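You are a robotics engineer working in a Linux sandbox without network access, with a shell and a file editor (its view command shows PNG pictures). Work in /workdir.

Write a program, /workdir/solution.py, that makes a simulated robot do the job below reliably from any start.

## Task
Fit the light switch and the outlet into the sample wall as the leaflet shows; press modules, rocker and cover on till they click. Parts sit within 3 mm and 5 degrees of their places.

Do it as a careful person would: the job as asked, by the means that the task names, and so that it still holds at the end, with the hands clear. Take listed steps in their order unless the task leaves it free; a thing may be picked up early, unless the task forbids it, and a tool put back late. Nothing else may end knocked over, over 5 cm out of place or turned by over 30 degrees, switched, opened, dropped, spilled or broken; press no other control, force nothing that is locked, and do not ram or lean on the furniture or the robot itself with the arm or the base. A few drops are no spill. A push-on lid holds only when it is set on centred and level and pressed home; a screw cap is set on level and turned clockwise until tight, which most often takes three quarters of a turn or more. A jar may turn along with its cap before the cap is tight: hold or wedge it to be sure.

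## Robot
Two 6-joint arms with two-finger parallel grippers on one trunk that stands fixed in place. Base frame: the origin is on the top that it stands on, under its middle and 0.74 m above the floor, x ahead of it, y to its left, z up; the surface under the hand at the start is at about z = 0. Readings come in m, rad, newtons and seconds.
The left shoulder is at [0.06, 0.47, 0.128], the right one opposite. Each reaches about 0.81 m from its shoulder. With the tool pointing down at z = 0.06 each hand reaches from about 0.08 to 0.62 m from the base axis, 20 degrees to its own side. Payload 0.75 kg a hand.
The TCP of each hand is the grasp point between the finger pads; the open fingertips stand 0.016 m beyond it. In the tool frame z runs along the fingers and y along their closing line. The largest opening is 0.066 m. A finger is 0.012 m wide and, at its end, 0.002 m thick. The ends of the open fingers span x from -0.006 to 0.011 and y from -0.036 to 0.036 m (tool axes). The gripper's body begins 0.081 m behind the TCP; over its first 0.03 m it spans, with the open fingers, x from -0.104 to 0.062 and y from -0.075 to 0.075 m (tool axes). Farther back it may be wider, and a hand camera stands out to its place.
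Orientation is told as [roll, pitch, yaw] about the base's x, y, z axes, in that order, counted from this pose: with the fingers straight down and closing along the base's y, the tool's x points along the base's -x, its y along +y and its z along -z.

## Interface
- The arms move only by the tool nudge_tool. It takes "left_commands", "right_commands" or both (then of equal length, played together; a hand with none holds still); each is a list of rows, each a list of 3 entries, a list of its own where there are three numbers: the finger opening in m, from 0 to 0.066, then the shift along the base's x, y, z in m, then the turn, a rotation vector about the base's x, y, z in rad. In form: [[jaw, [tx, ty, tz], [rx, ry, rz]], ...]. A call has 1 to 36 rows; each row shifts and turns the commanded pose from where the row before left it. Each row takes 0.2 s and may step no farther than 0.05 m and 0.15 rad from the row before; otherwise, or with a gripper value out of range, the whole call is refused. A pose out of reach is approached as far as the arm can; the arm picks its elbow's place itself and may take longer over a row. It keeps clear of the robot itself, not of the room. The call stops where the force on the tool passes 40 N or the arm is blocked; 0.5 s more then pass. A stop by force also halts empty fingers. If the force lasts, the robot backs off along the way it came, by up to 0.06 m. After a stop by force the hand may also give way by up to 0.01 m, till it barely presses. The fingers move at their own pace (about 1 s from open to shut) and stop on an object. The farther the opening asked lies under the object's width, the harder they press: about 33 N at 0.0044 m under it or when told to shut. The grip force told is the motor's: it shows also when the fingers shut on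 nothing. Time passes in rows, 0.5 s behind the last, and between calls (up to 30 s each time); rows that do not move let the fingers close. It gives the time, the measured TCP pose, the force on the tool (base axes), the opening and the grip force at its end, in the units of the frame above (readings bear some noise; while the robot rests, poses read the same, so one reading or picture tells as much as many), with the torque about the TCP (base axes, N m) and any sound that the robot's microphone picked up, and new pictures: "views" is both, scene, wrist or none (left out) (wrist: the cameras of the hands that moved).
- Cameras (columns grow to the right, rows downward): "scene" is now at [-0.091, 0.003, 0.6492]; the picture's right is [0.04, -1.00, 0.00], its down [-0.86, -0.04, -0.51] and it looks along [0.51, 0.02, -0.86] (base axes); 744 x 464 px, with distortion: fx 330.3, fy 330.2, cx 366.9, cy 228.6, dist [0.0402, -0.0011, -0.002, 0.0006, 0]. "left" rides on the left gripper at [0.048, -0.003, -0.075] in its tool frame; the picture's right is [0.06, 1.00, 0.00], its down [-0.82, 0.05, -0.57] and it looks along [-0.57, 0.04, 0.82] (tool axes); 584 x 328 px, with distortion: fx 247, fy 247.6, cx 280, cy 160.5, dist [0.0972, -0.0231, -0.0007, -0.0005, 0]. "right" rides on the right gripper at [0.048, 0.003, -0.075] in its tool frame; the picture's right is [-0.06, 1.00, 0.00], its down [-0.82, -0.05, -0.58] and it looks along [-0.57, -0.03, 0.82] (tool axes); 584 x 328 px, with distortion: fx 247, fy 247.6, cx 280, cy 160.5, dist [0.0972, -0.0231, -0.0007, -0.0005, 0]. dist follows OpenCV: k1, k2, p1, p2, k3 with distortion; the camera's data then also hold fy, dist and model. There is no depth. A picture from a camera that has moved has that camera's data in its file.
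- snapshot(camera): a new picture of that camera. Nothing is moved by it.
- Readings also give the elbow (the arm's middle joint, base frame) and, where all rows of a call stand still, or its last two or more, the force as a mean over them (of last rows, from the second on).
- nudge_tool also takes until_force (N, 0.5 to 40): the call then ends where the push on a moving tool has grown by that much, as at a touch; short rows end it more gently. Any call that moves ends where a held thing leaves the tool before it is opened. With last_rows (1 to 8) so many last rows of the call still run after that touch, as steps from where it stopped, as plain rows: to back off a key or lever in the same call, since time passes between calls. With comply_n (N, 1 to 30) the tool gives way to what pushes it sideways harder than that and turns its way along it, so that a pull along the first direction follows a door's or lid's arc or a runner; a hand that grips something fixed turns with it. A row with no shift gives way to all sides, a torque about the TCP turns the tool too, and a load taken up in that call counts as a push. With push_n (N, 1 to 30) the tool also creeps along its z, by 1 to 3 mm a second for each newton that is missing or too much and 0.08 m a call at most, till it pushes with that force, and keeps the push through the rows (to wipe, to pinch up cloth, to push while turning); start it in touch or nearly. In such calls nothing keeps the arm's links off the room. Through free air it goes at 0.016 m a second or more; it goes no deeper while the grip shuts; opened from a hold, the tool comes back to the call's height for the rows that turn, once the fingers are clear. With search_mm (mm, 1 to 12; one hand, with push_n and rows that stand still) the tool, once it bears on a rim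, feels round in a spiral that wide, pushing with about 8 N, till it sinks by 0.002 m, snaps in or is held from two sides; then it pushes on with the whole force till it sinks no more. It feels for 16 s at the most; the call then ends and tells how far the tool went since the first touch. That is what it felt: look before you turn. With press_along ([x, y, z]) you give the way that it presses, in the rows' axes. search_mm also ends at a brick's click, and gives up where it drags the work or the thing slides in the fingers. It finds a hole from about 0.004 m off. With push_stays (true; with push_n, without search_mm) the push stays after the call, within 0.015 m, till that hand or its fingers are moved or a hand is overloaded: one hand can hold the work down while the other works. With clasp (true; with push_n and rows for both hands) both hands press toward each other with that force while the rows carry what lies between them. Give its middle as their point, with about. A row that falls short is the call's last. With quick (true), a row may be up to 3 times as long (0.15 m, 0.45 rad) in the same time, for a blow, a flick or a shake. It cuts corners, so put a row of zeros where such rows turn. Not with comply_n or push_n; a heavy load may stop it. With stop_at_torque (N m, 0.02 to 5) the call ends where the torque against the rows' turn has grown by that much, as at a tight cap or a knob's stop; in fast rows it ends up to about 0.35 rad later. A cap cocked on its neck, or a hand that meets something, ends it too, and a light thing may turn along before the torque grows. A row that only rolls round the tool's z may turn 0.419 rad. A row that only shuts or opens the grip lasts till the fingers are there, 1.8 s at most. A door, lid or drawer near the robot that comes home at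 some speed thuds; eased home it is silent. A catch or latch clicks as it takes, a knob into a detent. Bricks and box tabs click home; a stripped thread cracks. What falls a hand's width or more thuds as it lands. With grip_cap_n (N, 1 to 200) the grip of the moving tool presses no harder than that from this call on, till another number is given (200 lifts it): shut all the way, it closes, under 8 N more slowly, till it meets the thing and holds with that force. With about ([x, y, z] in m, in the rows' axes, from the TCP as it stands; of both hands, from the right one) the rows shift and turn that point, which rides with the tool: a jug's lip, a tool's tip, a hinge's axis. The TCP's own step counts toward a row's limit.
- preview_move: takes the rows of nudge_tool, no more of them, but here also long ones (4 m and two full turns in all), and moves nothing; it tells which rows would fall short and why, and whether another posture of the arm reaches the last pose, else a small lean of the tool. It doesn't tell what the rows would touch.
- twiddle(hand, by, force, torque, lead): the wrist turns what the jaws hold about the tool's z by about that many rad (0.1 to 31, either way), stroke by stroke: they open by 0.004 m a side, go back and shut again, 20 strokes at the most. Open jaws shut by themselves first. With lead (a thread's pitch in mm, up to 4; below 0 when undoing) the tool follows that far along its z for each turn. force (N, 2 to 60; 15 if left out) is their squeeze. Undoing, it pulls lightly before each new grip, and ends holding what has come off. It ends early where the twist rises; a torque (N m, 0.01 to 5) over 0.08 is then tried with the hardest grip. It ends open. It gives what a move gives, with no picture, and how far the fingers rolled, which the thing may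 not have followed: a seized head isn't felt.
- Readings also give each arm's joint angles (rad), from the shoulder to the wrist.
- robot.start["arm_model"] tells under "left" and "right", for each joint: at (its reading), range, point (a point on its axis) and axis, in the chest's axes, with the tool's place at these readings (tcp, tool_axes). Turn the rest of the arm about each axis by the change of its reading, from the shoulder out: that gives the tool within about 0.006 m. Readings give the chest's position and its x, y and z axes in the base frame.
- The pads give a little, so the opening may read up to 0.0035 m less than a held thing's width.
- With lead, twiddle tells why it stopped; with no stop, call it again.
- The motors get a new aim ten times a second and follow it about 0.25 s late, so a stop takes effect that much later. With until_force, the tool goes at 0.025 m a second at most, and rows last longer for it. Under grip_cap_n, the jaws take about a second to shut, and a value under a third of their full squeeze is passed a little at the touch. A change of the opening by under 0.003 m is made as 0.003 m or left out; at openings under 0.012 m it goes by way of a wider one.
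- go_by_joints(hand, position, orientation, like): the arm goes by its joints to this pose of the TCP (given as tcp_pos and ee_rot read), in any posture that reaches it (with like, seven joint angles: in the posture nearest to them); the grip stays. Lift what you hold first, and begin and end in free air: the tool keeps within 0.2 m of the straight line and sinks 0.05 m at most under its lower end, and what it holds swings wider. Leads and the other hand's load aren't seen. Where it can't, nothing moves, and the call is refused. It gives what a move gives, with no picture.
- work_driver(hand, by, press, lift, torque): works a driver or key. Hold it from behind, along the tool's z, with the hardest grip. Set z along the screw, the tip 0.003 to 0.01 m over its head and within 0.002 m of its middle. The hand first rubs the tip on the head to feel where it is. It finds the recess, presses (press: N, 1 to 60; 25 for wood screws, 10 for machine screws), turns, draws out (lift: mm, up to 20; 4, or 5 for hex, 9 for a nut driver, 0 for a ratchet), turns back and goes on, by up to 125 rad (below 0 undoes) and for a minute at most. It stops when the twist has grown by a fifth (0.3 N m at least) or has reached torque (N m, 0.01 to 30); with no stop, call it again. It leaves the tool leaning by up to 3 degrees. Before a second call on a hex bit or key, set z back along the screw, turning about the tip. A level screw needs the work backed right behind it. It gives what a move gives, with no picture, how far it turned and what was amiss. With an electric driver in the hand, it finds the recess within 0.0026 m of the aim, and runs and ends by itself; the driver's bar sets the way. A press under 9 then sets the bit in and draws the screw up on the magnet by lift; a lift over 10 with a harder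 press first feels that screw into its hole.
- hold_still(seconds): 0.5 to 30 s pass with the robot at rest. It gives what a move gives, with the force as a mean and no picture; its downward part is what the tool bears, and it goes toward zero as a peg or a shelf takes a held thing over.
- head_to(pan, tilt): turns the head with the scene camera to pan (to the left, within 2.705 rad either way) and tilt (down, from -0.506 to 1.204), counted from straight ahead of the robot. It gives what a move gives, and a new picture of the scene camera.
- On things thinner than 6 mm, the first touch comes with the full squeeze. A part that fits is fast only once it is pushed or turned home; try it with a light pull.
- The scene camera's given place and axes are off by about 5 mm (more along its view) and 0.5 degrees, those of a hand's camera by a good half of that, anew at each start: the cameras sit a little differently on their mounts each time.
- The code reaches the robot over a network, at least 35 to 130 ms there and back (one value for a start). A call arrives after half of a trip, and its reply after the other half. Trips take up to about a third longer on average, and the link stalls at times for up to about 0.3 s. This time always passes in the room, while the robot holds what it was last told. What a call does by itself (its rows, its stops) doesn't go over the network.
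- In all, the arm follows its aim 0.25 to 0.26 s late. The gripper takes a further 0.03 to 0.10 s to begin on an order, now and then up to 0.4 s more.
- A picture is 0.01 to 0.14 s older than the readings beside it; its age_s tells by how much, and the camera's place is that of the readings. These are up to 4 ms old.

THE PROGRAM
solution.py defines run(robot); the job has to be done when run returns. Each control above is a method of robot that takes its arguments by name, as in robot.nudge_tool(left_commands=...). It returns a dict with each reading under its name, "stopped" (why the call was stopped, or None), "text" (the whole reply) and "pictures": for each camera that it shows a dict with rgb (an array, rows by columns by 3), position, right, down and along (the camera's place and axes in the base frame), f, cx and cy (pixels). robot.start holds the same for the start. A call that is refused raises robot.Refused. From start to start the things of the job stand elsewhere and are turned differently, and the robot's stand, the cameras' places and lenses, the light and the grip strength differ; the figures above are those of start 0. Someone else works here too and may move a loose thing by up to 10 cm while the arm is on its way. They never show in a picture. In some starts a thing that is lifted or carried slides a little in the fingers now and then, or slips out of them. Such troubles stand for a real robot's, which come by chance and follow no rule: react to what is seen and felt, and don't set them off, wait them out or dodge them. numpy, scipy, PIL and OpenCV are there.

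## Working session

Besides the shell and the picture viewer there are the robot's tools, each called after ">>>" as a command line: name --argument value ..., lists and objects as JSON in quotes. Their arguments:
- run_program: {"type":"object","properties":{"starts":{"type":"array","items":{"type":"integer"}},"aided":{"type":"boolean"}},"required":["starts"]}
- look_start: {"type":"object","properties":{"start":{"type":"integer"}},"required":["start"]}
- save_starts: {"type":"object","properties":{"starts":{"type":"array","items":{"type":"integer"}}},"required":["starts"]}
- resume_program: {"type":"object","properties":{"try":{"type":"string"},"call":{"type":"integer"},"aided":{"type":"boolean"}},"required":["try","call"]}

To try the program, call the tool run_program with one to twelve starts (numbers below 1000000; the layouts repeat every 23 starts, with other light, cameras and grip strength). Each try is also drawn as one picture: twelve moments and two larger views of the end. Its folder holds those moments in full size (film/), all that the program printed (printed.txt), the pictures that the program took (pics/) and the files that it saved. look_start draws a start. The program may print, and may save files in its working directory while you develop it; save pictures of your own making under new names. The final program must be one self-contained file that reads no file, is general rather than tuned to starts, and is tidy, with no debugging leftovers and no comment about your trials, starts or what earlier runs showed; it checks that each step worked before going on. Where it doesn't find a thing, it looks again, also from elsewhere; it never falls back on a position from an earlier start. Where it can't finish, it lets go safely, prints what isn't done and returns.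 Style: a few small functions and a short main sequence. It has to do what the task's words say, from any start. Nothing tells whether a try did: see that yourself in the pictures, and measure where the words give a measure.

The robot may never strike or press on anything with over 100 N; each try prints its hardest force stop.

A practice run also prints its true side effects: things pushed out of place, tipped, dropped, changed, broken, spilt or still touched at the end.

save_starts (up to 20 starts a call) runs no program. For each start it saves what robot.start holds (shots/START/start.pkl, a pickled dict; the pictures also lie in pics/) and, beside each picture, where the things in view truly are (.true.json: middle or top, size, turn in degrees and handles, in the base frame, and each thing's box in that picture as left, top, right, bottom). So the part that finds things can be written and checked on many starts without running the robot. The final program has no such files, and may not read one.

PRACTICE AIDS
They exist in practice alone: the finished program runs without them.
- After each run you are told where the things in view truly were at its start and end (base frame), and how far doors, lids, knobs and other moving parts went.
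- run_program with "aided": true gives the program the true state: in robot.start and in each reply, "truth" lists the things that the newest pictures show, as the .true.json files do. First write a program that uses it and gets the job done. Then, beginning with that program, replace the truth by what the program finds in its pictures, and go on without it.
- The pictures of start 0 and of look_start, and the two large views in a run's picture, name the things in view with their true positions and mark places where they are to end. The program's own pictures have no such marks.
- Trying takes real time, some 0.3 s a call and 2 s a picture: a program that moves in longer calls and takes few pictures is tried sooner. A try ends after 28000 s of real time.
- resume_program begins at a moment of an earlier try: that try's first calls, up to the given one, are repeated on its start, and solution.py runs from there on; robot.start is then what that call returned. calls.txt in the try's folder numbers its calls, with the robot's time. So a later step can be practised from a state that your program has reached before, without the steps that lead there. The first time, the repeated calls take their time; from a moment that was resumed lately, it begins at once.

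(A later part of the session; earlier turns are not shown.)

```bash
cd /workdir && cat runs/012*/notes.txt | cut -c1-200
```

```text
[3] survey [300.43  61.35  52.5 ] [('switch', 0.9, array([435., 305.])), ('outlet', 1.0, array([ 335., -185.])), ('frame', 0.99, array([215. , 297.5])), ('rocker', 1.0, array([ 100. , -122.5])), ('cov
[4]   wall 0.91 440 [ -0.25 -10.51   4.33  -0.94   1.47   2.02] [0.12 0.07 0.13 0.13 0.07 0.05]
[5]   wall 0.85 440 [ 6.06 -4.9   1.16  0.6  -2.22 -3.95] [0.11 0.08 0.12 0.14 0.07 0.05]
[5] fetch switch module left False 0.454 0.485 19.0
[6]   see switch module 1.0 [-0.74 -4.24 -0.08 -0.21 -0.12 -2.61]
[6]   key [1. 0.]
[7]   see switch module 0.97 [ 0.93  0.19 -0.45 -0.03 -0.03  0.17]
[7]     settle 2 [-0.13  0.37  1.78 -0.05 -0.2   0.07]
[8]   see switch module 0.96 [-0.11 -0.28  0.28 -0.15  0.37  0.14]
[8]     settle 1 [ 0.7   0.25  0.73 -0.01 -0.05 -0.08]
[8]   width 0.0452 0.046
[9]   held 0.99 [0.05 0.07 0.06 0.15 0.11 0.22] [  0.68   0.07 -27.72]
[10]   held 0.85 [ 0.83 -0.31 -0.81 -0.47 -0.66 -0.13] [  1.51  -0.24 -28.52]
[10]   wall 0.97 111 [-0.05  0.5   0.92  0.06  0.1  -0.29] [0.41 0.14 0.19 0.23 0.15 0.12]
[10]     settle 8 [ 1.52 -1.42 -0.44 -0.48 -0.04  0.06]
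[11]   wall 1.0 155 [ 0.09 -0.46 -0.7   0.04 -0.08  0.32] [0.19 0.1  0.12 0.17 0.07 0.09]
[11]     settle 8 [ 0.23  0.37 -1.29  0.04 -0.   -0.18]
[12]   wall 1.0 147 [ 0.11 -0.08  0.04  0.07  0.06 -0.06] [0.18 0.1  0.12 0.18 0.07 0.1 ]
[12]     lower [  0.08   0.85 -29.99   0.33   0.17   0.16] [1.6, -2.7, 2.8]
[12]     lower [  0.18  -0.13 -28.7    0.21   0.17   0.22] [1.8, -3.1, 2.3]
[12]     lower [ -0.3   -0.02 -27.2    0.1    0.29   0.04] [-0.1, -0.2, 2.9]
[12]     lower [ -0.2    0.07 -26.1    0.21   0.29   0.05] [0.6, -0.5, 2.6]
[12]     lower [ -0.4    0.17 -24.3    0.21   0.29   0.05] [1.6, -1.5, 2.7]
[12]     lower [ -0.25  -0.33 -21.7    0.21   0.34   0.05] [0.7, -1.1, 1.7]
[12]     down [ 0.15  0.   -1.39  0.39  0.23 -0.18]
[12]     lower [ 0.15  0.39 -0.78  0.51  0.23 -0.18] [2.8, -5.2, 12.0]
[12]     lower [-0.14  0.62 -0.67  0.67  0.46  0.06] [0.8, -3.0, 12.9]
[12]     lower [-0.15  0.71 -0.57  0.79  0.34  0.06] [2.2, -5.6, 15.2]
[12]     lower [-0.24  0.79 -0.56  0.9   0.46 -0.05] [-0.4, -2.5, 15.5]
[12]   !! left snap None 74.6
[12]     lower [-0.35  0.7  -0.16  0.9   0.35 -0.05] [0.0, -3.1, 17.1]
[13]   wall 0.98 266 [-0.25  0.22  0.29  0.03  0.15 -0.06] [0.14 0.08 0.13 0.13 0.07 0.06]
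[13]   check switch module 0.85 [ 0.09  0.23  0.37  0.08 -0.16 -0.08] [0.09 0.08 0.23 0.39 0.3  0.18]
[13] FITTED switch module True
[13] fetch outlet module right False 0.442 0.585 27.9
[14]   see outlet module 1.0 [ 2.55 -1.84  1.22  0.1  -0.69  1.19]
[14]   key [1.   0.08]
[15]   see outlet module 0.92 [ 0.17  0.25  0.27 -0.13  0.81  0.16]
[15]     settle 2 [ 0.5   0.29  1.3   0.25 -0.33  0.19]
[16]   see outlet module 0.95 [-0.02 -0.15 -0.13  0.09  0.09  0.09]
[16]     settle 1 [ 0.24  0.32 -0.31 -0.12  0.04 -0.24]
[16]   width 0.0452 0.046
[17]   held 0.97 [-0.05 -0.16  0.03 -0.24  0.07  0.12] [  0.19  -0.16 -28.08]
[18]   held 0.91 [ 0.37  0.03 -0.38  0.07 -0.15  0.05] [  0.57  -0.13 -28.46]
[18]   wall 0.83 228 [-1.02  0.78  0.48  0.27 -0.02 -0.17] [0.12 0.11 0.13 0.19 0.08 0.09]
[18]     settle 2 [0.39 0.08 1.32 0.18 0.08 0.03]
[19]   wall 0.81 331 [-0.12  0.32  0.64  0.08  0.09  0.  ] [0.11 0.07 0.12 0.15 0.06 0.07]
[19]     lower [  0.33   0.4  -28.49   0.26   0.23  -0.02] [2.6, 5.7, -2.5]
[19]     lower [  1.01  -1.19 -25.85  -0.38   0.22  -0.23] [7.3, 15.7, 0.0]
[19]     lower [  0.44   0.74 -23.07  -0.08   0.35   0.1 ] [6.9, 14.7, 2.4]
[19]     lower [  0.36   0.4  -21.37  -0.15   0.57  -0.12] [6.0, 12.5, 0.6]
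[19]     down [ 0.33  0.27 -9.35 -0.44  0.45 -0.28]
[19]     lower [ 0.11 -0.2  -2.43 -0.78  0.34 -0.27] [3.8, 5.9, -0.2]
[19]     lower [ 0.13 -0.3  -1.31 -1.06  0.46  0.03] [8.4, 16.7, 6.2]
[19]     lower [ 0.22 -0.42 -1.4  -1.34  0.46  0.04] [5.1, 12.4, 6.4]
[19]     lower [ 0.22 -0.42 -1.3  -1.34  0.46  0.04] [6.9, 15.0, 10.9]
[19]     lower [ 0.18 -0.5  -1.29 -1.57  0.52  0.05] [6.7, 13.6, 10.5]
[19]     lower [ 0.09 -0.64 -0.99 -1.63  0.63  0.05] [5.9, 14.3, 13.1]
[19]     press 20 17.0 [5.2, 9.8, 16.6] [300.5   26.76  26.88] [-0.86 -1.86  0.  ] False
[19]     press 20 21.0 [7.0, 12.8, 22.2] [300.5   26.77  26.79] [-0.86 -1.75  0.  ] False
[19]   !! right snap None 120.5
[19]     press 25 21.0 [3.6, 6.9, 20.7] [300.73  27.06  26.08] [-0.63 -1.86  0.  ] True
[20]   wall 0.82 424 [ 0.22  0.04 -0.48 -0.03 -0.16  0.09] [0.12 0.06 0.11 0.11 0.06 0.06]
[20]   check outlet module 0.76 [-0.03 -0.34  0.05 -0.57  0.18 -0.21] [0.11 0.09 0.2  0.44 0.5  0.18]
[20] FITTED outlet module True
[20] fetch frame left False 0.289 0.504 83.8
[21]   see frame 0.95 [-0.22 -0.87 -1.01  0.24  0.19 -1.86]
[22]   see frame 0.88 [ 0.59 -0.22  0.12  0.12 -0.41  0.35]
[22]     settle 2 [-0.75  0.34 -0.66 -0.24 -0.39 -0.21]
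[23]   see frame 0.83 [0.28 0.32 0.04 0.08 0.05 0.17]
[23]     settle 1 [-0.42 -0.12  0.62 -0.02  0.24 -0.04]
[23]   width 0.014 0.015
[24]   held 0.89 [ 0.11 -0.02 -0.02  0.02 -0.01 -0.08] [ 0.36 -0.02 -3.71]
[25]   held 0.88 [ 0.05  0.01  0.07  0.01 -0.3   0.04] [ 0.42 -0.01 -3.64]
[25]   wall 0.68 149 [-0.9  -0.37  0.18  0.12  0.26  0.05] [0.08 0.15 0.08 0.32 0.07 0.21]
[25]     settle 6 [ 0.37 -0.04  3.09 -0.33 -0.   -0.16]
[26]   wall 0.6 100 [ 0.16 -0.24  0.26  0.05  0.22  0.21] [0.13 0.26 0.17 0.28 0.08 0.49]
[26]     lower [ 0.44 -0.03 -6.94 -0.05  0.28  0.16] [4.1, -7.5, 1.1]
[26]     lower [ 0.52  0.12 -4.94  0.12  0.33  0.21] [2.8, -6.9, 1.5]
[26]     lower [ 0.03  0.16 -2.21  0.24  0.62  0.22] [3.8, -7.1, 2.2]
[26]     lower [-0.01  0.21 -0.3   0.41  0.73  0.22] [3.0, -6.6, 8.5]
[26]     lower [ 0.07  0.22 -0.3   0.41  0.79  0.16] [2.4, -4.3, 9.2]
[26]     lower [ 0.07  0.22 -0.3   0.41  0.79  0.05] [2.3, -5.3, 10.8]
[26]     lower [ 0.03  0.31 -0.29  0.65  0.91 -0.07] [2.5, -5.7, 12.0]
[26]     lower [-0.01  0.36 -0.18  0.82  1.02 -0.06] [0.3, -1.6, 13.0]
[27]   wall 0.67 240 [-0.07  0.33 -0.27  0.05  0.01 -0.39] [0.1  0.1  0.1  0.13 0.08 0.13]
[27]   check frame 0.74 [-0.04  0.24  0.56  0.09 -0.16 -0.12] [0.06 0.04 0.09 0.17 0.12 0.06]
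[27] FITTED frame False
[27] fetch rocker right True 0.39 0.639 129.8
[28]   see rocker 1.0 [-4.88  2.44  0.72  0.37  0.7  -1.53]
[28]   key [1. 0.]
[29]   see rocker 0.98 [ 0.15 -0.24 -0.43  0.42  0.8   0.44]
[29]     settle 5 [ 0.71  0.5   2.19  0.06 -0.37 -0.02]
[30]   see rocker 0.95 [-0.31 -0.17 -0.11  0.14  0.09  0.01]
[30]     settle 3 [ 0.22  0.37  0.29  0.03  0.03 -0.01]
[30]   width 0.0542 0.055
[31]   held 0.93 [-0.07  0.08  0.47 -0.13  0.22  0.06] [ 0.08  0.08 -5.13]
[32]   see rocker 1.0 [ 3.67  1.12  1.29 -0.16 -0.96 -0.49]
[32]   key [1. 0.]
[33]   see rocker 0.89 [ 1.02 -1.19  0.2   0.24 -1.08  0.16]
[33]     settle 4 [-0.22  0.9   1.01 -0.02  0.39  0.11]
[34]   see rocker 0.84 [ 0.39 -0.28  0.08  0.04 -0.31 -0.03]
[34]     settle 1 [ 0.89  0.08  0.96 -0.1  -0.15  0.08]
[34]   width 0.0544 0.055
[35]   held 0.91 [ 0.08 -0.17 -0.33 -0.15 -0.28  0.2 ] [ 1.18 -0.17 -3.07]
[36]   held 0.89 [-0.18  0.03  0.13  0.02  0.45  0.06] [ 1.   -0.14 -2.94]
[36]   wall 0.91 158 [ 0.24 -0.29  0.36 -0.38  0.13 -0.25] [0.13 0.05 0.1  0.14 0.15 0.07]
[36]     settle 3 [ 0.1   0.   -0.66  0.44 -0.13 -0.04]
[37]   wall 0.94 158 [-0.15 -0.41 -0.13  0.02 -0.05  0.23] [0.11 0.05 0.08 0.1  0.12 0.06]
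[37]     lower [-0.04  0.26 -9.1   0.6  -0.39 -0.39] [0.8, -0.6, 3.0]
[37]     lower [ 1.05  0.46 -7.03  0.6  -0.68 -0.4 ] [-0.6, 0.2, 5.7]
[37]     lower [ 1.06  0.79 -6.63  0.75 -0.69  0.  ] [1.2, -2.8, 9.6]
[37]     lower [ 0.33  0.97 -5.8   0.74 -0.29  0.24] [0.3, -2.5, 5.5]
[37]     lower [ 0.2   0.96 -5.59  0.69 -0.17  0.13] [0.1, -3.7, 14.6]
[37]     lower [ 0.24  0.92 -5.48  0.58 -0.    0.13] [-0.9, -1.0, 13.3]
[37]     lower [ 0.17  0.88 -5.46  0.46  0.23  0.13] [-0.4, -3.8, 17.2]
[37]     lower [ 0.04  0.9  -5.33  0.47  0.63 -0.14] [-1.9, -0.4, 15.0]
[37] TROUBLE not in
[37] real 156 cpu 8
```

```bash
cd /workdir && wc -l src/* && cat src/a_geom.py
```

```text
  219 src/a_geom.py
  224 src/b_vision.py
  207 src/c_hand.py
  102 src/d_bench.py
  226 src/e_steps.py
  978 total
"""Fit the light switch and the outlet into the sample wall, in the leaflet's order.

The scene camera finds the things roughly. All fine work is steered by the hand
cameras: outlines of the wall and the parts are fitted to each picture, so a part
is lined up with its seat whatever the arm's own readings say.
Poses are 4 x 4 matrices in metres; the shapes below are given in millimetres.
"""
from dataclasses import dataclass, replace

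import cv2
import numpy as np
from numpy.linalg import inv, norm
from scipy.spatial.transform import Rotation

MM, DEG = 1e-3, np.pi / 180


class Trouble(Exception):
    """A step did not work out and has to be tried afresh."""


class Stopped(Trouble):
    """The robot ended a move early."""


# ---------------------------------------------------------------- poses

def pose(position=(0, 0, 0), yaw=0.0, turn=None):
    T = np.eye(4)
    T[:3, 3] = position
    T[:3, :3] = Rotation.from_rotvec((0, 0, yaw) if turn is None else turn).as_matrix()
    return T


def up(height):
    return pose((0, 0, height))


def apply(T, points):
    return points @ T[:3, :3].T + T[:3, 3]


def turn_of(T):
    return Rotation.from_matrix(T[:3, :3]).as_rotvec()


def yaw_of(T):
    return np.arctan2(T[1, 0] - T[0, 1], T[0, 0] + T[1, 1])


def tilt_of(T):
    return np.arccos(min(T[2, 2], 1.0))


def wrap(angle, period=2 * np.pi):
    return (angle + period / 2) % period - period / 2


def levelled(T, height):
    return pose((T[0, 3], T[1, 3], height), yaw_of(T))


def difference(a, b):
    """Shift and turn, in base axes, that lead from pose a to pose b."""
    return np.r_[b[:3, 3] - a[:3, 3], turn_of(b @ inv(a))]


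def displaced(T, change):
    """Pose T after a shift and a turn in base axes."""
    return pose(T[:3, 3] + change[:3], turn=change[3:]) @ pose(turn=turn_of(T))


# ---------------------------------------------------------------- shapes
# An edge point is a row: place, direction (the inside lies to its left), the range
# of slants at which it shows (above 0: seen from its outside), and how the inside
# differs from the outside in brightness and blueness.

ALWAYS, FACING, AVERTED = (-99, 99), (0, 99), (-99, 0)
BLUER, WARMER, DARKER, BRIGHTER, RED, EITHER = (0, 1), (0, -1), (-1, 0), (1, 0), (-1, -0.5), (0, 0)


def line(a, b, contrast, shows=ALWAYS, step=2.0):
    a, b = np.array(a, float), np.array(b, float)
    count = max(int(norm(b - a) / step), 1)
    places = a + np.outer((np.arange(count) + 0.5) / count, b - a)
    return np.c_[places * MM, np.tile([*(b - a) / norm(b - a), *shows, *contrast], (count, 1))]


def rectangle(half, z, contrast, shows=ALWAYS, at=(0, 0), corner=3.0, step=2.0):
    (w, h), (x, y), c = half, at, corner
    sides = [(c - w, -h, w - c, -h), (w, c - h, w, h - c), (w - c, h, c - w, h), (-w, h - c, -w, c - h)]
    return np.vstack([line((x + x0, y + y0, z), (x + x1, y + y1, z), contrast, shows, step)
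                      for x0, y0, x1, y1 in sides])


def slab(half, bottom, top, contrast, **options):
    """Outline of a block: the lower edges of its near sides, the upper of its far ones."""
    return np.vstack([rectangle(half, bottom, contrast, FACING, **options),
                      rectangle(half, top, contrast, AVERTED, **options)])


def circle(radius, z, contrast, at=(0, 0), count=12):
    angles = np.arange(count) * 2 * np.pi / count
    c, s = np.cos(angles), np.sin(angles)
    return np.c_[(at[0] + radius * c) * MM, (at[1] + radius * s) * MM, np.full(count, z * MM),
                 -s, c, np.tile([0, *ALWAYS, *contrast], (count, 1))]


def block(half, bottom, top, at=(0, 0)):
    return np.array([[at[0] - half[0], at[1] - half[1], bottom], [at[0] + half[0], at[1] + half[1], top]]) * MM


def box_area(w, h, x0=0):
    """Area of a box, or of the two boxes at -x0 and x0."""
    return lambda x, y: (abs(abs(x) - x0) < w) & (abs(y) < h)


def band_area(w, h, width):
    return lambda x, y: box_area(w + width, h + width)(x, y) & ~box_area(w, h)(x, y)


@dataclass(eq=False)
class Thing:
    """Its x runs along the wall's long side when it is fitted; z = 0 is its foot."""
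    name: str
    half: tuple             # half length and width
    top: float              # height
    rim: list               # edges against the background, with their contrast on wood
    marks: list             # edges within it
    key: list               # edges that tell its x from its y
    blocks: list            # its body
    patches: list           # (colour, area) as seen from above
    grip_z: float = 0       # height of the fingertips on it
    grip_widths: tuple = ()  # width between the fingers along its y and its x, 0 if unfit
    seat: tuple = ()        # place of its foot on the wall
    entry: float = 0        # height over the seat at which it enters the opening

    def edges(self, on_wood=True):
        rim = np.vstack(self.rim)
        rim[:, 8:] *= on_wood
        return np.vstack([rim, *self.marks, *self.key])


WALL_HEIGHT = 0.0525
BAYS = ((-35.5, 0), (35.5, 0))
LETTERING = (
    [line((x + s * 0.95, -58 - s * 2.5, 0), (x + s * 0.95, -58 + s * 2.5, 0), DARKER, step=1.6)
     for x in (-38.65, -32.95, -18.25, -12.25, 21.8, 27.5, 33.15, 38.65, 46.25, 56.75) for s in (-1, 1)]
    + [line((x + 3, -53.6, 0), (x - 3, -53.6, 0), DARKER, step=1.2) for x in (-32.9, 33.1, 48.7, 56.7)])
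SLOTS = [rectangle((6, 1.4), 27.7, DARKER, at=(0, y), corner=0.5) for y in (-30.1, 30.1)]
MODULE = dict(half=(35, 35), top=36, rim=[slab((35, 35), 27, 27.7, BLUER, corner=4)],
              blocks=[block((24, 23), 0, 35), block((35, 35), 26.5, 27.7)], grip_z=28.7, grip_widths=(46, 48), entry=26)

WALL = Thing(
    "wall", (120, 75), 0,
    rim=[slab((119.8, 74.9), -12.5, 0, BLUER, step=4)],
    marks=[*[rectangle((26.4, 23.4), 0, RED, at=bay, corner=5) for bay in BAYS], *LETTERING,
           *[circle(3.8, 0, DARKER, (x, y)) for x in (-103.1, 103.1) for y in (-50, 50)]],
    key=[], blocks=[block((120, 75), -WALL_HEIGHT / MM, 0)],
    patches=[("pale", band_area(68, 30, 42)), ("red", box_area(22, 16, 35.5)), ("wood", band_area(126, 81, 10))])
SWITCH = Thing(
    "switch module", **MODULE, seat=(-35.5, 0, -26.3),
    marks=[slab((23.9, 23), 27.7, 34.6, BLUER)], key=[rectangle((11.1, 14.1), 36, WARMER, corner=2), *SLOTS],
    patches=[("blue", band_area(14, 14, 8)), ("neutral", band_area(25, 25, 7)), ("wood", band_area(40, 40, 8))])
OUTLET = Thing(
    "outlet module", **MODULE, seat=(35.5, 0, -26.3),
    marks=[slab((24, 23), 27.7, 35.1, DARKER)], key=SLOTS,
    patches=[("dark", box_area(21, 21)), ("neutral", band_area(25, 25, 7)), ("wood", band_area(40, 40, 8))])
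FRAME = Thing(
    "frame", (76, 40.5), 10.5,
    rim=[slab((76, 40.5), 0, 10.3, BLUER, corner=5, step=3),
         *[rectangle(half, z, WARMER, shows, at=bay) for bay in BAYS
           for half, z, shows in (((24.5, 23.5), 0, AVERTED), ((24.5, 23.5), 2.6, FACING),
                                  ((27.9, 27.9), 10.5, (0.65, 99)))]],
    marks=[rectangle((27.9, 27.9), 10.5, DARKER, (-99, 0.2), at=bay) for bay in BAYS], key=[],
    blocks=[block((76, 6.25), 0, 10.5, (0, y)) for y in (-34.25, 34.25)]
    + [block((w, 40.5), 0, 10.5, (x, 0)) for x, w in ((-69.75, 6.25), (0, 7.5), (69.75, 6.25))],
    patches=[("neutral", band_area(65, 30, 9)), ("neutral", box_area(6, 28)), ("wood", box_area(18, 18, 35.5)),
             ("wood", band_area(84, 48, 8))],
    grip_z=4.5, grip_widths=(0, 15), seat=(0, 0, 1.4), entry=7.5)
ROCKER = Thing(
    "rocker", (27.5, 27.5), 11,
    rim=[rectangle((27.5, 27.5), 11, BLUER, AVERTED), rectangle((27, 27), 0, BLUER, FACING)],
    marks=[rectangle((27.5, 27.5), 11, BRIGHTER, (0.4, 99))],
    key=[rectangle((15, 0.8), 11, RED, corner=0.5)], blocks=[block((27.5, 27.5), 0, 11)],
    patches=[("pale", box_area(15, 15)), ("pale", band_area(17, 17, 8)), ("wood", band_area(33, 33, 8))],
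    grip_z=5, grip_widths=(55, 55), seat=(-35.5, 0, 4.3), entry=8)
COVER = Thing(
    "cover", (27.5, 27.5), 20,
    rim=[rectangle((27.5, 27.5), 20, BLUER, AVERTED), rectangle((27.3, 27.3), 10.8, BLUER, FACING)],
    marks=[rectangle((27.5, 27.5), 20, BRIGHTER, (0.4, 99)), circle(19.1, 20, DARKER, count=40)],
    key=[circle(2.5, 2, DARKER, (x, 0), 10) for x in (-9.5, 9.5)],
    blocks=[block((27.5, 4.5), 11, 20, (0, y)) for y in (-23, 23)]
    + [block((4.5, 27.5), 11, 20, (x, 0)) for x in (-23, 23)],
    patches=[("grey", box_area(12, 12)), ("pale", band_area(19, 19, 7)), ("wood", band_area(33, 33, 8))],
    grip_z=14, grip_widths=(55, 55), seat=(35.5, 0, -5), entry=17)
PARTS = (SWITCH, OUTLET, FRAME, ROCKER, COVER)


def wall_with(parts):
    """The wall with these parts in their seats, as one thing."""
    shown = [FRAME] if FRAME in parts else parts
    marks = [part.edges(on_wood=False) + np.r_[part.seat, np.zeros(7)] * MM for part in shown]
    blocks = [b + np.array(part.seat) * MM for part in parts for b in part.blocks]
    return replace(WALL, marks=WALL.marks + marks, blocks=WALL.blocks + blocks)


def finger_edges(opening):
    """Outline of the fingertips from the hand camera; x points away from the camera."""
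    edges = []
    for side in (1, -1):
        y = opening / MM / 2
        for ends, step in ((((-3.5, y, 0), (3.5, y, 0)), 0.5),
                           (((5.7, y + 0.2, 2), (15.6, y + 2.9, 30)), 2),
                           (((-9.55, y + 10.6, 22), (-5.4, y + 2.4, 2)), 1.5)):
            a, b = (np.array(ends) * (1, side, 1))[::side]
            edges.append(line(a, b, DARKER, step=step))
    return np.vstack(edges)
```

```bash
cd /workdir && cat src/b_vision.py
```

```text
# ---------------------------------------------------------------- seeing

def tones(colours):
    """Brightness and blueness on a log scale, which shadows and colour casts only shift."""
    c = np.maximum(colours, 0) + 8
    return np.stack([np.log(c.mean(-1)), np.log(c[..., 2] / c[..., 0])], -1)


def hidden(points, eye, blocks, margin):
    """Which points have one of the blocks, grown by a margin, between them and the eye."""
    result = np.zeros(len(points), bool)
    ray = eye - points + 1e-9
    for low, high in blocks:
        a, b = (low - (margin, margin, 0) - points) / ray, (high + margin - points) / ray
        result |= np.maximum(a, b).min(1) > np.maximum(np.minimum(a, b).max(1), 0.004)
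    return result


def camera_pose(picture):
    T = pose(picture["position"])
    axes = np.transpose([picture["right"], picture["down"], picture["along"]])
    T[:3, :3] = Rotation.from_matrix(axes).as_matrix()
    return T


class View:
    """A picture with its camera; `blind` marks pixels that must not be trusted."""

    def __init__(self, picture, camera=None):
        self.pose = camera_pose(picture) if camera is None else camera
        self.image = cv2.GaussianBlur(picture["rgb"].astype(np.float32), (0, 0), 0.7)
        self.focus = np.array([picture["f"], picture.get("fy", picture["f"])])
        self.centre = np.array([picture["cx"], picture["cy"]])
        self.lens = picture.get("dist", np.zeros(5))
        self.size = np.array(self.image.shape[1::-1])
        self.blind = np.ones(self.image.shape[:2], np.uint8)
        self.blind[3:-3, 3:-3] = 0

    def pixels(self, T, points):
        """Pixels of points that are given in the frame T."""
        p = apply(inv(self.pose) @ T, points)
        x, y = (p[..., i] / np.maximum(p[..., 2], 1e-3) for i in (0, 1))
        k1, k2, p1, p2, k3 = self.lens
        r = np.minimum(x * x + y * y, 2.5)
        gain = 1 + r * (k1 + r * (k2 + r * k3))
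        return self.centre + self.focus * np.stack([x * gain + 2 * p1 * x * y + p2 * (r + 2 * x * x),
                                                    y * gain + 2 * p2 * x * y + p1 * (r + 2 * y * y)], -1)

    def lookup(self, layer, pixels):
        index = np.clip(pixels + 0.5, 0, self.size - 1).astype(int)
        return layer[index[..., 1], index[..., 0]]

    def colours(self, pixels):
        grid = pixels.astype(np.float32)
        return cv2.remap(self.image, grid[..., 0], grid[..., 1], cv2.INTER_CUBIC, borderMode=cv2.BORDER_REPLICATE)

    def ignore(self, T, corners, margin=4):
        """Distrust the pixels of the convex body with these corners."""
        hull = cv2.convexHull(np.clip(self.pixels(T, corners), -4000, 4000).astype(np.int32))
        cv2.fillPoly(self.blind, [hull], 1)
        cv2.polylines(self.blind, [hull], True, 1, 2 * margin)

    def outline(self, T, edges):
        """Pixels of edge points, with the directions along and out of the edge."""
        at = self.pixels(T, edges[:, :3])
        along = self.pixels(T, edges[:, :3] + 1e-4 * edges[:, 3:6]) - at
        along /= norm(along, axis=1, keepdims=True) + 1e-12
        return at, along, np.c_[-along[:, 1], along[:, 0]]

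    def visible(self, T, edges, blocks=(), cover=None):
        """Which edge points should show; `cover` is a (thing, pose) that may hide them."""
        points, eye = edges[:, :3], (inv(T) @ self.pose)[:3, 3]
        slant = np.cross(eye - points, edges[:, 3:6])[:, 2] / (eye - points)[:, 2]
        seen = (edges[:, 6] <= slant) & (slant <= edges[:, 7]) & ~hidden(points, eye, blocks, -0.6 * MM)
        if cover:
            into = inv(cover[1])
            seen &= ~hidden(apply(into @ T, points), (into @ self.pose)[:3, 3], cover[0].blocks, 1.5 * MM)
        return seen & (self.lookup(self.blind, self.pixels(T, points)) == 0)


def contrast_of(step, edges):
    """How well steps of tone agree with the contrast that each edge should have."""
    return np.where(edges[..., 8:].any(-1), (step * edges[..., 8:]).sum(-1), 0.8 * norm(step, axis=-1))


def match_edges(view, T, edges, reach):
    """For each edge point, the step of the right contrast within `reach` pixels of it."""
    at, along, out = view.outline(T, edges)
    offsets = np.arange(-reach - 2, reach + 2.01, 0.5)
    across = at[:, None] + out[:, None] * offsets[:, None]
    profile = np.mean([view.colours(across + k * along[:, None]) for k in (-1, 0, 1)], 0)
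    slope = norm(profile[:, 4:-2] - profile[:, 2:-4], axis=2)
    before, here, after = slope[:, :-2], slope[:, 1:-1], slope[:, 2:]
    tone = tones(profile)
    contrast = contrast_of(tone[:, :-8] - tone[:, 8:], edges[:, None])
    offsets = offsets[4:-4]
    score = np.minimum(contrast, 0.6) * np.sqrt(here) * np.exp(-(offsets / reach) ** 2)
    score *= (here >= before) & (here > after) & (here > 2.5) & (contrast > 0.12)
    best = np.arange(len(edges)), score.argmax(1)
    bend = np.minimum(before[best] - 2 * here[best] + after[best], -1e-6)
    offset = offsets[best[1]] + 0.25 * (before[best] - after[best]) / bend
    return at + out * offset[:, None], out, score[best] > 0


@dataclass
class Fit:
    pose: np.ndarray
    seen: np.ndarray        # edge points that should show
    found: np.ndarray       # those that do, within a pixel
    spread: np.ndarray      # uncertainty of the shift and the turn

    @property
    def share(self):
        return self.found.sum() / max(self.seen.sum(), 30)


def fit_edges(view, edges, guess, doubt, blocks=(), cover=None, reaches=(6, 4, 2.5, 2), pivot=0.0):
    """Refine a pose until the edges lie on the picture's; `doubt` is the guess's, in mm and degrees."""
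    stiffness = np.diag(1 / (np.array(doubt) * np.repeat([MM, DEG], 3)) ** 2)
    centre, T = up(pivot), guess
    found, normal = np.zeros(len(edges), bool), stiffness

    def moved(change):
        return T @ centre @ pose(change[:3], turn=change[3:]) @ inv(centre)

    for reach in reaches:
        seen = view.visible(T, edges, blocks, cover)
        if not seen.any():
            break
        target, out, matched = match_edges(view, T, edges[seen], reach)
        index, target, out = np.flatnonzero(seen)[matched], target[matched], out[matched]

        def miss(place):
            return ((view.pixels(place, edges[index, :3]) - target) * out).sum(1)

        for narrowing in (1, 1.5, 2, 2.5):
            error = miss(T)
            slopes = np.transpose([miss(moved(d)) - error for d in np.eye(6) * 1e-5]) / 1e-5
            scale = max(0.4 * reach / narrowing, 0.4)
            weight = (2 * scale * (1 + (error / scale) ** 2)) ** -2.0
            drift = difference(np.eye(4), inv(guess @ centre) @ T @ centre)
            normal = slopes.T @ (slopes * weight[:, None]) + stiffness
            T = moved(-np.linalg.solve(normal, slopes.T @ (weight * error) + stiffness @ drift))
        found[:] = False
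        found[index] = abs(miss(T)) < 1
    return Fit(T, seen, found & seen, np.sqrt(np.diag(inv(normal))))


def search_edges(view, edges, guess, span, turn=0, rise=0, count=1):
    """The few distinct poses on a grid round the guess at which the edges have the most contrast."""
    edges = edges[::len(edges) // 120 + 1]
    tone = cv2.GaussianBlur(tones(view.image), (0, 0), 1.5)
    steps = [np.arange(-(reach // 2), reach // 2 + 1) * 2 * MM for reach in (span, span, rise)]
    shifts = np.stack(np.meshgrid(*steps), -1).reshape(-1, 3)
    turned = [guess @ pose(yaw=yaw * 2 * DEG) for yaw in range(-(turn // 2), turn // 2 + 1)]
    scores = []
    for T in turned:
        out = 3.5 * view.outline(T, edges)[2]
        at = view.pixels(T, edges[:, :3] + shifts[:, None])
        contrast = contrast_of(view.lookup(tone, at - out) - view.lookup(tone, at + out), edges)
        scores.append((np.clip(contrast, -0.1, 0.5) * (view.lookup(view.blind, at) == 0)).sum(1))
    scores, best = np.array(scores), []
    for _ in range(count):
        k, i = np.unravel_index(scores.argmax(), scores.shape)
        best.append(turned[k] @ pose(shifts[i]))
        scores[:, norm(shifts - shifts[i], axis=1) < 3.5 * MM] = -np.inf
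    return best


def track(view, thing, guess, doubt=(4, 4, 4, 2, 2, 3), span=0, cover=None, on_wood=True):
    """Fit a thing near its guessed pose; if that fails, search over `span` mm."""
    edges = thing.edges(on_wood)

    def fit(start):
        return fit_edges(view, edges, start, doubt, thing.blocks, cover, pivot=thing.top * MM)

    fits = [fit(guess)]
    if span and fits[0].share < 0.9:
        shown = edges[view.visible(guess, edges, thing.blocks, cover)]
        fits += map(fit, search_edges(view, shown, guess, span, turn=6, count=4))
    best = max(fits, key=lambda f: f.share)
    return max(best, fit(best.pose), key=lambda f: f.share) if best.share < 0.9 else best


CELL = 0.0025
TABLE = np.stack(np.meshgrid(np.arange(-0.12, 0.62, CELL), np.arange(-0.64, 0.64, CELL), [0.0]), -1)[:, :, 0]


def colour_maps(view, height):
    """Where each kind of colour lies on a level plane, judged against the table's wood."""
    at = view.pixels(up(height), TABLE)
    known = view.lookup(view.blind, at) == 0
    tone = tones(view.colours(np.clip(at, -1, view.size)))
    warm = known & (abs(tone[..., 1] + 0.72) < 0.27) & (tone[..., 0] > 4)
    bright, blue = np.moveaxis(tone - (np.median(tone[warm], 0) if warm.any() else 0), -1, 0)

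    def above(value, limit, blur):
        return np.clip((value - limit) / blur + 0.5, 0, 1) * known

    neutral = above(blue, 0.22, 0.2)
    plain = neutral * above(-blue, -0.68, 0.15)
    return {"wood": above(-abs(blue), -0.22, 0.2), "red": above(-blue, 0.3, 0.2), "blue": above(blue, 0.66, 0.2),
            "neutral": neutral, "pale": plain * above(bright, 0.1, 0.25), "grey": plain * above(-bright, -0.25, 0.2),
            "dark": above(-bright, 0.15, 0.25) * above(blue, 0.12, 0.2) * above(-blue, -0.72, 0.15)}


def spot(view, thing, base=0.0, allowed=True):
    """Best place for a thing's colour patches in a picture, as (score, pose)."""
    maps = colour_maps(view, base + 0.85 * thing.top * MM)
    reach = np.ceil((np.hypot(*thing.half) + 22) * MM / CELL)
    x, y = np.meshgrid(*[np.arange(-reach, reach + 1) * CELL / MM] * 2)
    yaws = np.arange(-135, -44, 3) if thing is WALL else np.arange(0, 180, 5) if thing is FRAME else np.arange(0, 90, 6)
    best = (0.0, None)
    for yaw in yaws * DEG:
        score = np.ones(TABLE.shape[:2]) * allowed
        for colour, area in thing.patches:
            inside = area(x * np.cos(yaw) + y * np.sin(yaw), y * np.cos(yaw) - x * np.sin(yaw))
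            score *= cv2.filter2D(maps[colour].astype(np.float32), -1, inside / np.float32(inside.sum()),
                                  borderType=cv2.BORDER_CONSTANT)
        if score.max() > best[0]:
            best = (score.max(), up(base) @ pose(TABLE.reshape(-1, 3)[score.argmax()], yaw))
    return best
```

```bash
cd /workdir && cat src/c_hand.py
```

```text
# ---------------------------------------------------------------- moving
# A hand's pose is that of the point between its fingertips, with z up the fingers,
# y along their closing line and the camera on the side of -x.

TIP = pose((-0.0045, 0, -0.0153))
OPEN = 0.066
JOINTS = [0, 1, 3, 4, 5, 6]
FRICTION = np.array([4.5, 7, 7.5, 2, 2, 4]) * 1e-3      # rad by which a joint trails its command
STIFFNESS = np.array([43, 265, 227, 78, 37, 10])        # N m per rad


class Arm:
    """Geometry of one arm."""

    def __init__(self, start, side):
        model, chest = start["arm_model"][side], start["chest position"]
        self.rest = np.array(model["at"])[JOINTS]
        self.pivots = np.array(model["point"])[JOINTS] + chest
        self.axes = np.array(model["axis"])[JOINTS]
        self.axes /= norm(self.axes, axis=1, keepdims=True)
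        axes = Rotation.from_matrix(np.transpose(model["tool_axes"]) * (-1, 1, -1))
        self.rest_pose = pose(np.add(model["tcp"], chest), turn=axes.as_rotvec()) @ TIP
        self.shoulder = self.pivots[1]

    def chain(self, angles):
        """The hand's pose at these joint angles, and how it changes with each."""
        T, pivots, axes = np.eye(4), [], []
        for pivot, axis, change in zip(self.pivots, self.axes, angles - self.rest):
            pivots.append(apply(T, pivot))
            axes.append(T[:3, :3] @ axis)
            T = T @ pose(pivot, turn=axis * change) @ pose(-pivot)
        T = T @ self.rest_pose
        return T, np.c_[np.cross(axes, T[:3, 3] - pivots), axes].T

    def solve(self, goal, angles):
        for _ in range(6):
            T, slopes = self.chain(angles)
            error = difference(T, goal)
            if norm(error) < 1e-5:
                break
            step = np.linalg.solve(slopes.T @ slopes + 1e-5 * np.eye(6), slopes.T @ error)
            angles = angles + step * min(1, 0.4 / norm(step))
            angles[2] = max(angles[2], 0.1)
        return angles

    def stretch(self, position):
        """Distance from shoulder to wrist with the fingertips at this position, pointing down."""
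        return norm(np.add(position, (0, 0, 0.2153)) - self.shoulder)

    def bearing(self, position):
        return np.arctan2(position[1] - self.shoulder[1], position[0] - self.shoulder[0])

    def twist(self, T):
        return wrap(yaw_of(T) - self.bearing(T[:3, 3]))

    def path(self, start, goal, step):
        """Poses along a straight line, turning the way that keeps the wrist off its end stop."""
        ends = [np.r_[T[:3, 3], self.twist(T), turn_of(pose(yaw=-yaw_of(T)) @ T)] for T in (start, goal)]
        change = ends[1] - ends[0]
        turn = change[3] + self.bearing(goal[:3, 3]) - self.bearing(start[:3, 3])
        count = int(max(norm(change[:3]) / step, np.hypot(turn, norm(change[4:])) / 0.1)) + 1
        return [pose(p[:3], p[3] + self.bearing(p)) @ pose(turn=p[4:])
                for p in np.linspace(*ends, count + 1)[1:]]


class Hand(Arm):
    def __init__(self, robot, side):
        super().__init__(robot.start, side)
        self.robot, self.side = robot, side
        self.error = np.zeros(6)        # true pose against the read one
        self.wall_error = None          # the same when it was last over the wall
        self.lead = np.zeros(6)         # command against the joints
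        self.opening, self.view, self.mount = OPEN, None, None
        self.part, self.held = None, None       # what it holds, and where
        self.clicked = False
        self.read(robot.start)

    def read(self, reply):
        self.reply = reply
        turn = Rotation.from_euler("xyz", reply[f"{self.side}_ee_rot"]).as_rotvec()
        self.reading = pose(reply[f"{self.side}_tcp_pos"], turn=turn) @ TIP
        self.angles = self.solve(self.reading, np.array(reply[f"{self.side}_joint angles"])[JOINTS])
        self.width = reply[f"{self.side}_grip_width"]
        self.load = reply.get(f"{self.side}_mean force", reply[f"{self.side}_force"])[2]
        self.clicked |= any(word in str(reply.get("heard")) for word in ("snap", "click"))
        if reply.get("heard") or reply.get("stopped"): note("  !!", self.side, reply.get("heard"), reply.get("stopped"), reply["clock"]) #D
        picture = reply["pictures"].get(self.side)
        if picture is not None and self.mount is not None:
            self.view = View(picture, self.pose @ self.mount)
            self.mask_fingers()

    @property
    def pose(self):
        return displaced(self.reading, self.error)

    @property
    def cargo(self):
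        """Pose of the held part, or of the empty hand."""
        return self.pose @ self.held if self.part else self.pose

    def correct(self, seen, known):
        """Learn where the hand truly is from a thing that is seen off its known pose."""
        self.error = difference(self.reading, known @ inv(seen) @ self.pose)
        self.view.pose = self.pose @ self.mount

    def calibrate(self, picture):
        """Find the camera's true place on the hand from the fingertips in its picture."""
        view, edges = View(picture), finger_edges(self.width)
        guess = search_edges(view, edges, self.reading, span=8, rise=10)[0]
        fit = fit_edges(view, edges, guess, (3, 3, 3, 0.3, 0.3, 0.3))
        self.mount = inv(fit.pose) @ view.pose
        return fit.share > 0.8

    def mask_fingers(self):
        y = self.width / MM / 2
        tip = [(-5, y, 0), (5, y, 0), (-5, y + 1.6, 0), (-17, y + 26, 60), (26, y + 5, 60), (26, y + 26, 60)]
        root = [(-14, y + 14, 45), (-14, y + 70, 45), (60, y + 70, 75), (60, y + 6, 75), (21, y + 4, 45)]
        for corners in (tip, root):
            for side in (1, -1):
                self.view.ignore(self.pose, np.array(corners) * (1, side, 1) * MM)

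    def rows(self, commands):
        """Rows that go through these joint commands, split where a step is too long."""
        poses, rows = [self.chain(angles)[0] @ inv(TIP) for angles in commands], []
        for step in map(difference, poses, poses[1:]):
            count = int(max(norm(step[:3]) / 0.048, norm(step[3:]) / 0.145)) + 1
            rows += [[self.opening, (step[:3] / count).tolist(), (step[3:] / count).tolist()]] * count
        return rows

    def send(self, commands, look=False, pause=0, slack=FRICTION):
        """Take the command through these joint angles; a lead beyond `slack` counts as sag."""
        rows = self.rows([self.angles + self.lead, *commands])
        rows += [[self.opening, [0.0] * 3, [0.0] * 3]] * max(pause, look)
        aim = commands[-1] if commands else self.angles + self.lead
        for first in range(0, len(rows), 36):
            views = "wrist" if look and first + 36 >= len(rows) else "none"
            self.read(self.robot.nudge_tool(**{f"{self.side}_commands": rows[first:first + 36]}, views=views))
            if self.reply["stopped"]:
                self.lead = np.zeros(6)
                raise Stopped(self.reply["stopped"])
        self.lead = np.clip(aim - self.angles, -slack, slack)

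    def plan(self, goals, step=0.03):
        """Joint commands that lead through the goals, each joint ahead by as much as it trails."""
        commands, angles, lead, here = [], self.angles, self.lead, self.reading
        for goal in goals:
            goal = displaced(goal, -self.error)
            for point in self.path(here, goal, step):
                change = self.solve(point, angles) - angles
                ahead = np.where(abs(change) > 0.003, np.sign(change) * FRICTION, np.clip(lead, -FRICTION, FRICTION))
                if not commands and norm(ahead - lead) > 0.005:
                    commands.append(angles + 0.8 * ahead + 0.2 * lead)
                angles, lead = angles + change, ahead
                commands.append(angles + lead)
            here = goal
        return commands

    def move(self, *goals, look=False, step=0.03):
        self.send(self.plan(goals, step), look)

    def look(self):
        self.send([], look=True)

    def grip(self, opening):
        self.opening = float(min(opening, OPEN))
        self.send([], pause=2)

    def miss(self, goal):
        """Shift and turn that the held part, or the empty hand, still needs to be at the goal."""
        return difference(self.cargo, goal)

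    def carry(self, *goals, **options):
        self.move(*[goal @ inv(self.held) if self.part else goal for goal in goals], **options)

    def trim(self, goal, sink=0.0):
        """Take out a small sideways error with the wrist, which sticks least, while sinking a little."""
        slopes = self.chain(self.angles)[1]
        slopes[:3] += np.cross(slopes[3:].T, self.cargo[:3, 3] - self.pose[:3, 3]).T
        change = np.linalg.solve(slopes, [0, 0, -sink, 0, 0, 0])
        change[3:] += np.linalg.solve(slopes[[0, 1, 5], 3:], self.miss(goal)[[0, 1, 5]])
        moving = abs(change) > np.repeat([0.002, 0.001], 3)
        self.send([self.angles + change + np.where(moving, np.sign(change) * FRICTION, self.lead)])

    def settle(self, goal, sideways=0.5 * MM, upright=1.5 * MM):
        """Bring the held part, or the empty hand, to the goal by the readings."""
        for attempt in range(9):
            miss = self.miss(goal)
            if attempt < 6 and (abs(miss[2]) > upright or norm(miss[:2]) > 2.5 * MM or norm(miss[3:5]) > 0.9 * DEG):
                self.carry(goal, step=0.008)
            elif norm(miss[:2]) > sideways or abs(miss[5]) > 0.4 * DEG:
                self.trim(goal)
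            else:
                break
        note("    settle", attempt, self.miss(goal) * U) #D

    def press(self, force):
        """Bear down with this force. Bending the joints by their stiffness keeps the tips from sliding off."""
        for _ in range(3):
            if self.clicked or self.load > force - 2:
                break
            bend = self.chain(self.angles)[1][2] / STIFFNESS * (self.load - force)
            self.send([self.angles + self.lead + bend * share for share in np.arange(1, 6) / 5], pause=3, slack=np.inf)
            note("    press", force, round(self.load, 1), self.reply[self.side + "_force"], self.cargo[:3, 3] * 1e3, turn_of(pose(yaw=-yaw_of(self.cargo)) @ self.cargo) / DEG, self.clicked) #D

    def ease(self):
        self.send([self.angles + self.lead * share for share in (0.6, 0.3, 0)])
```

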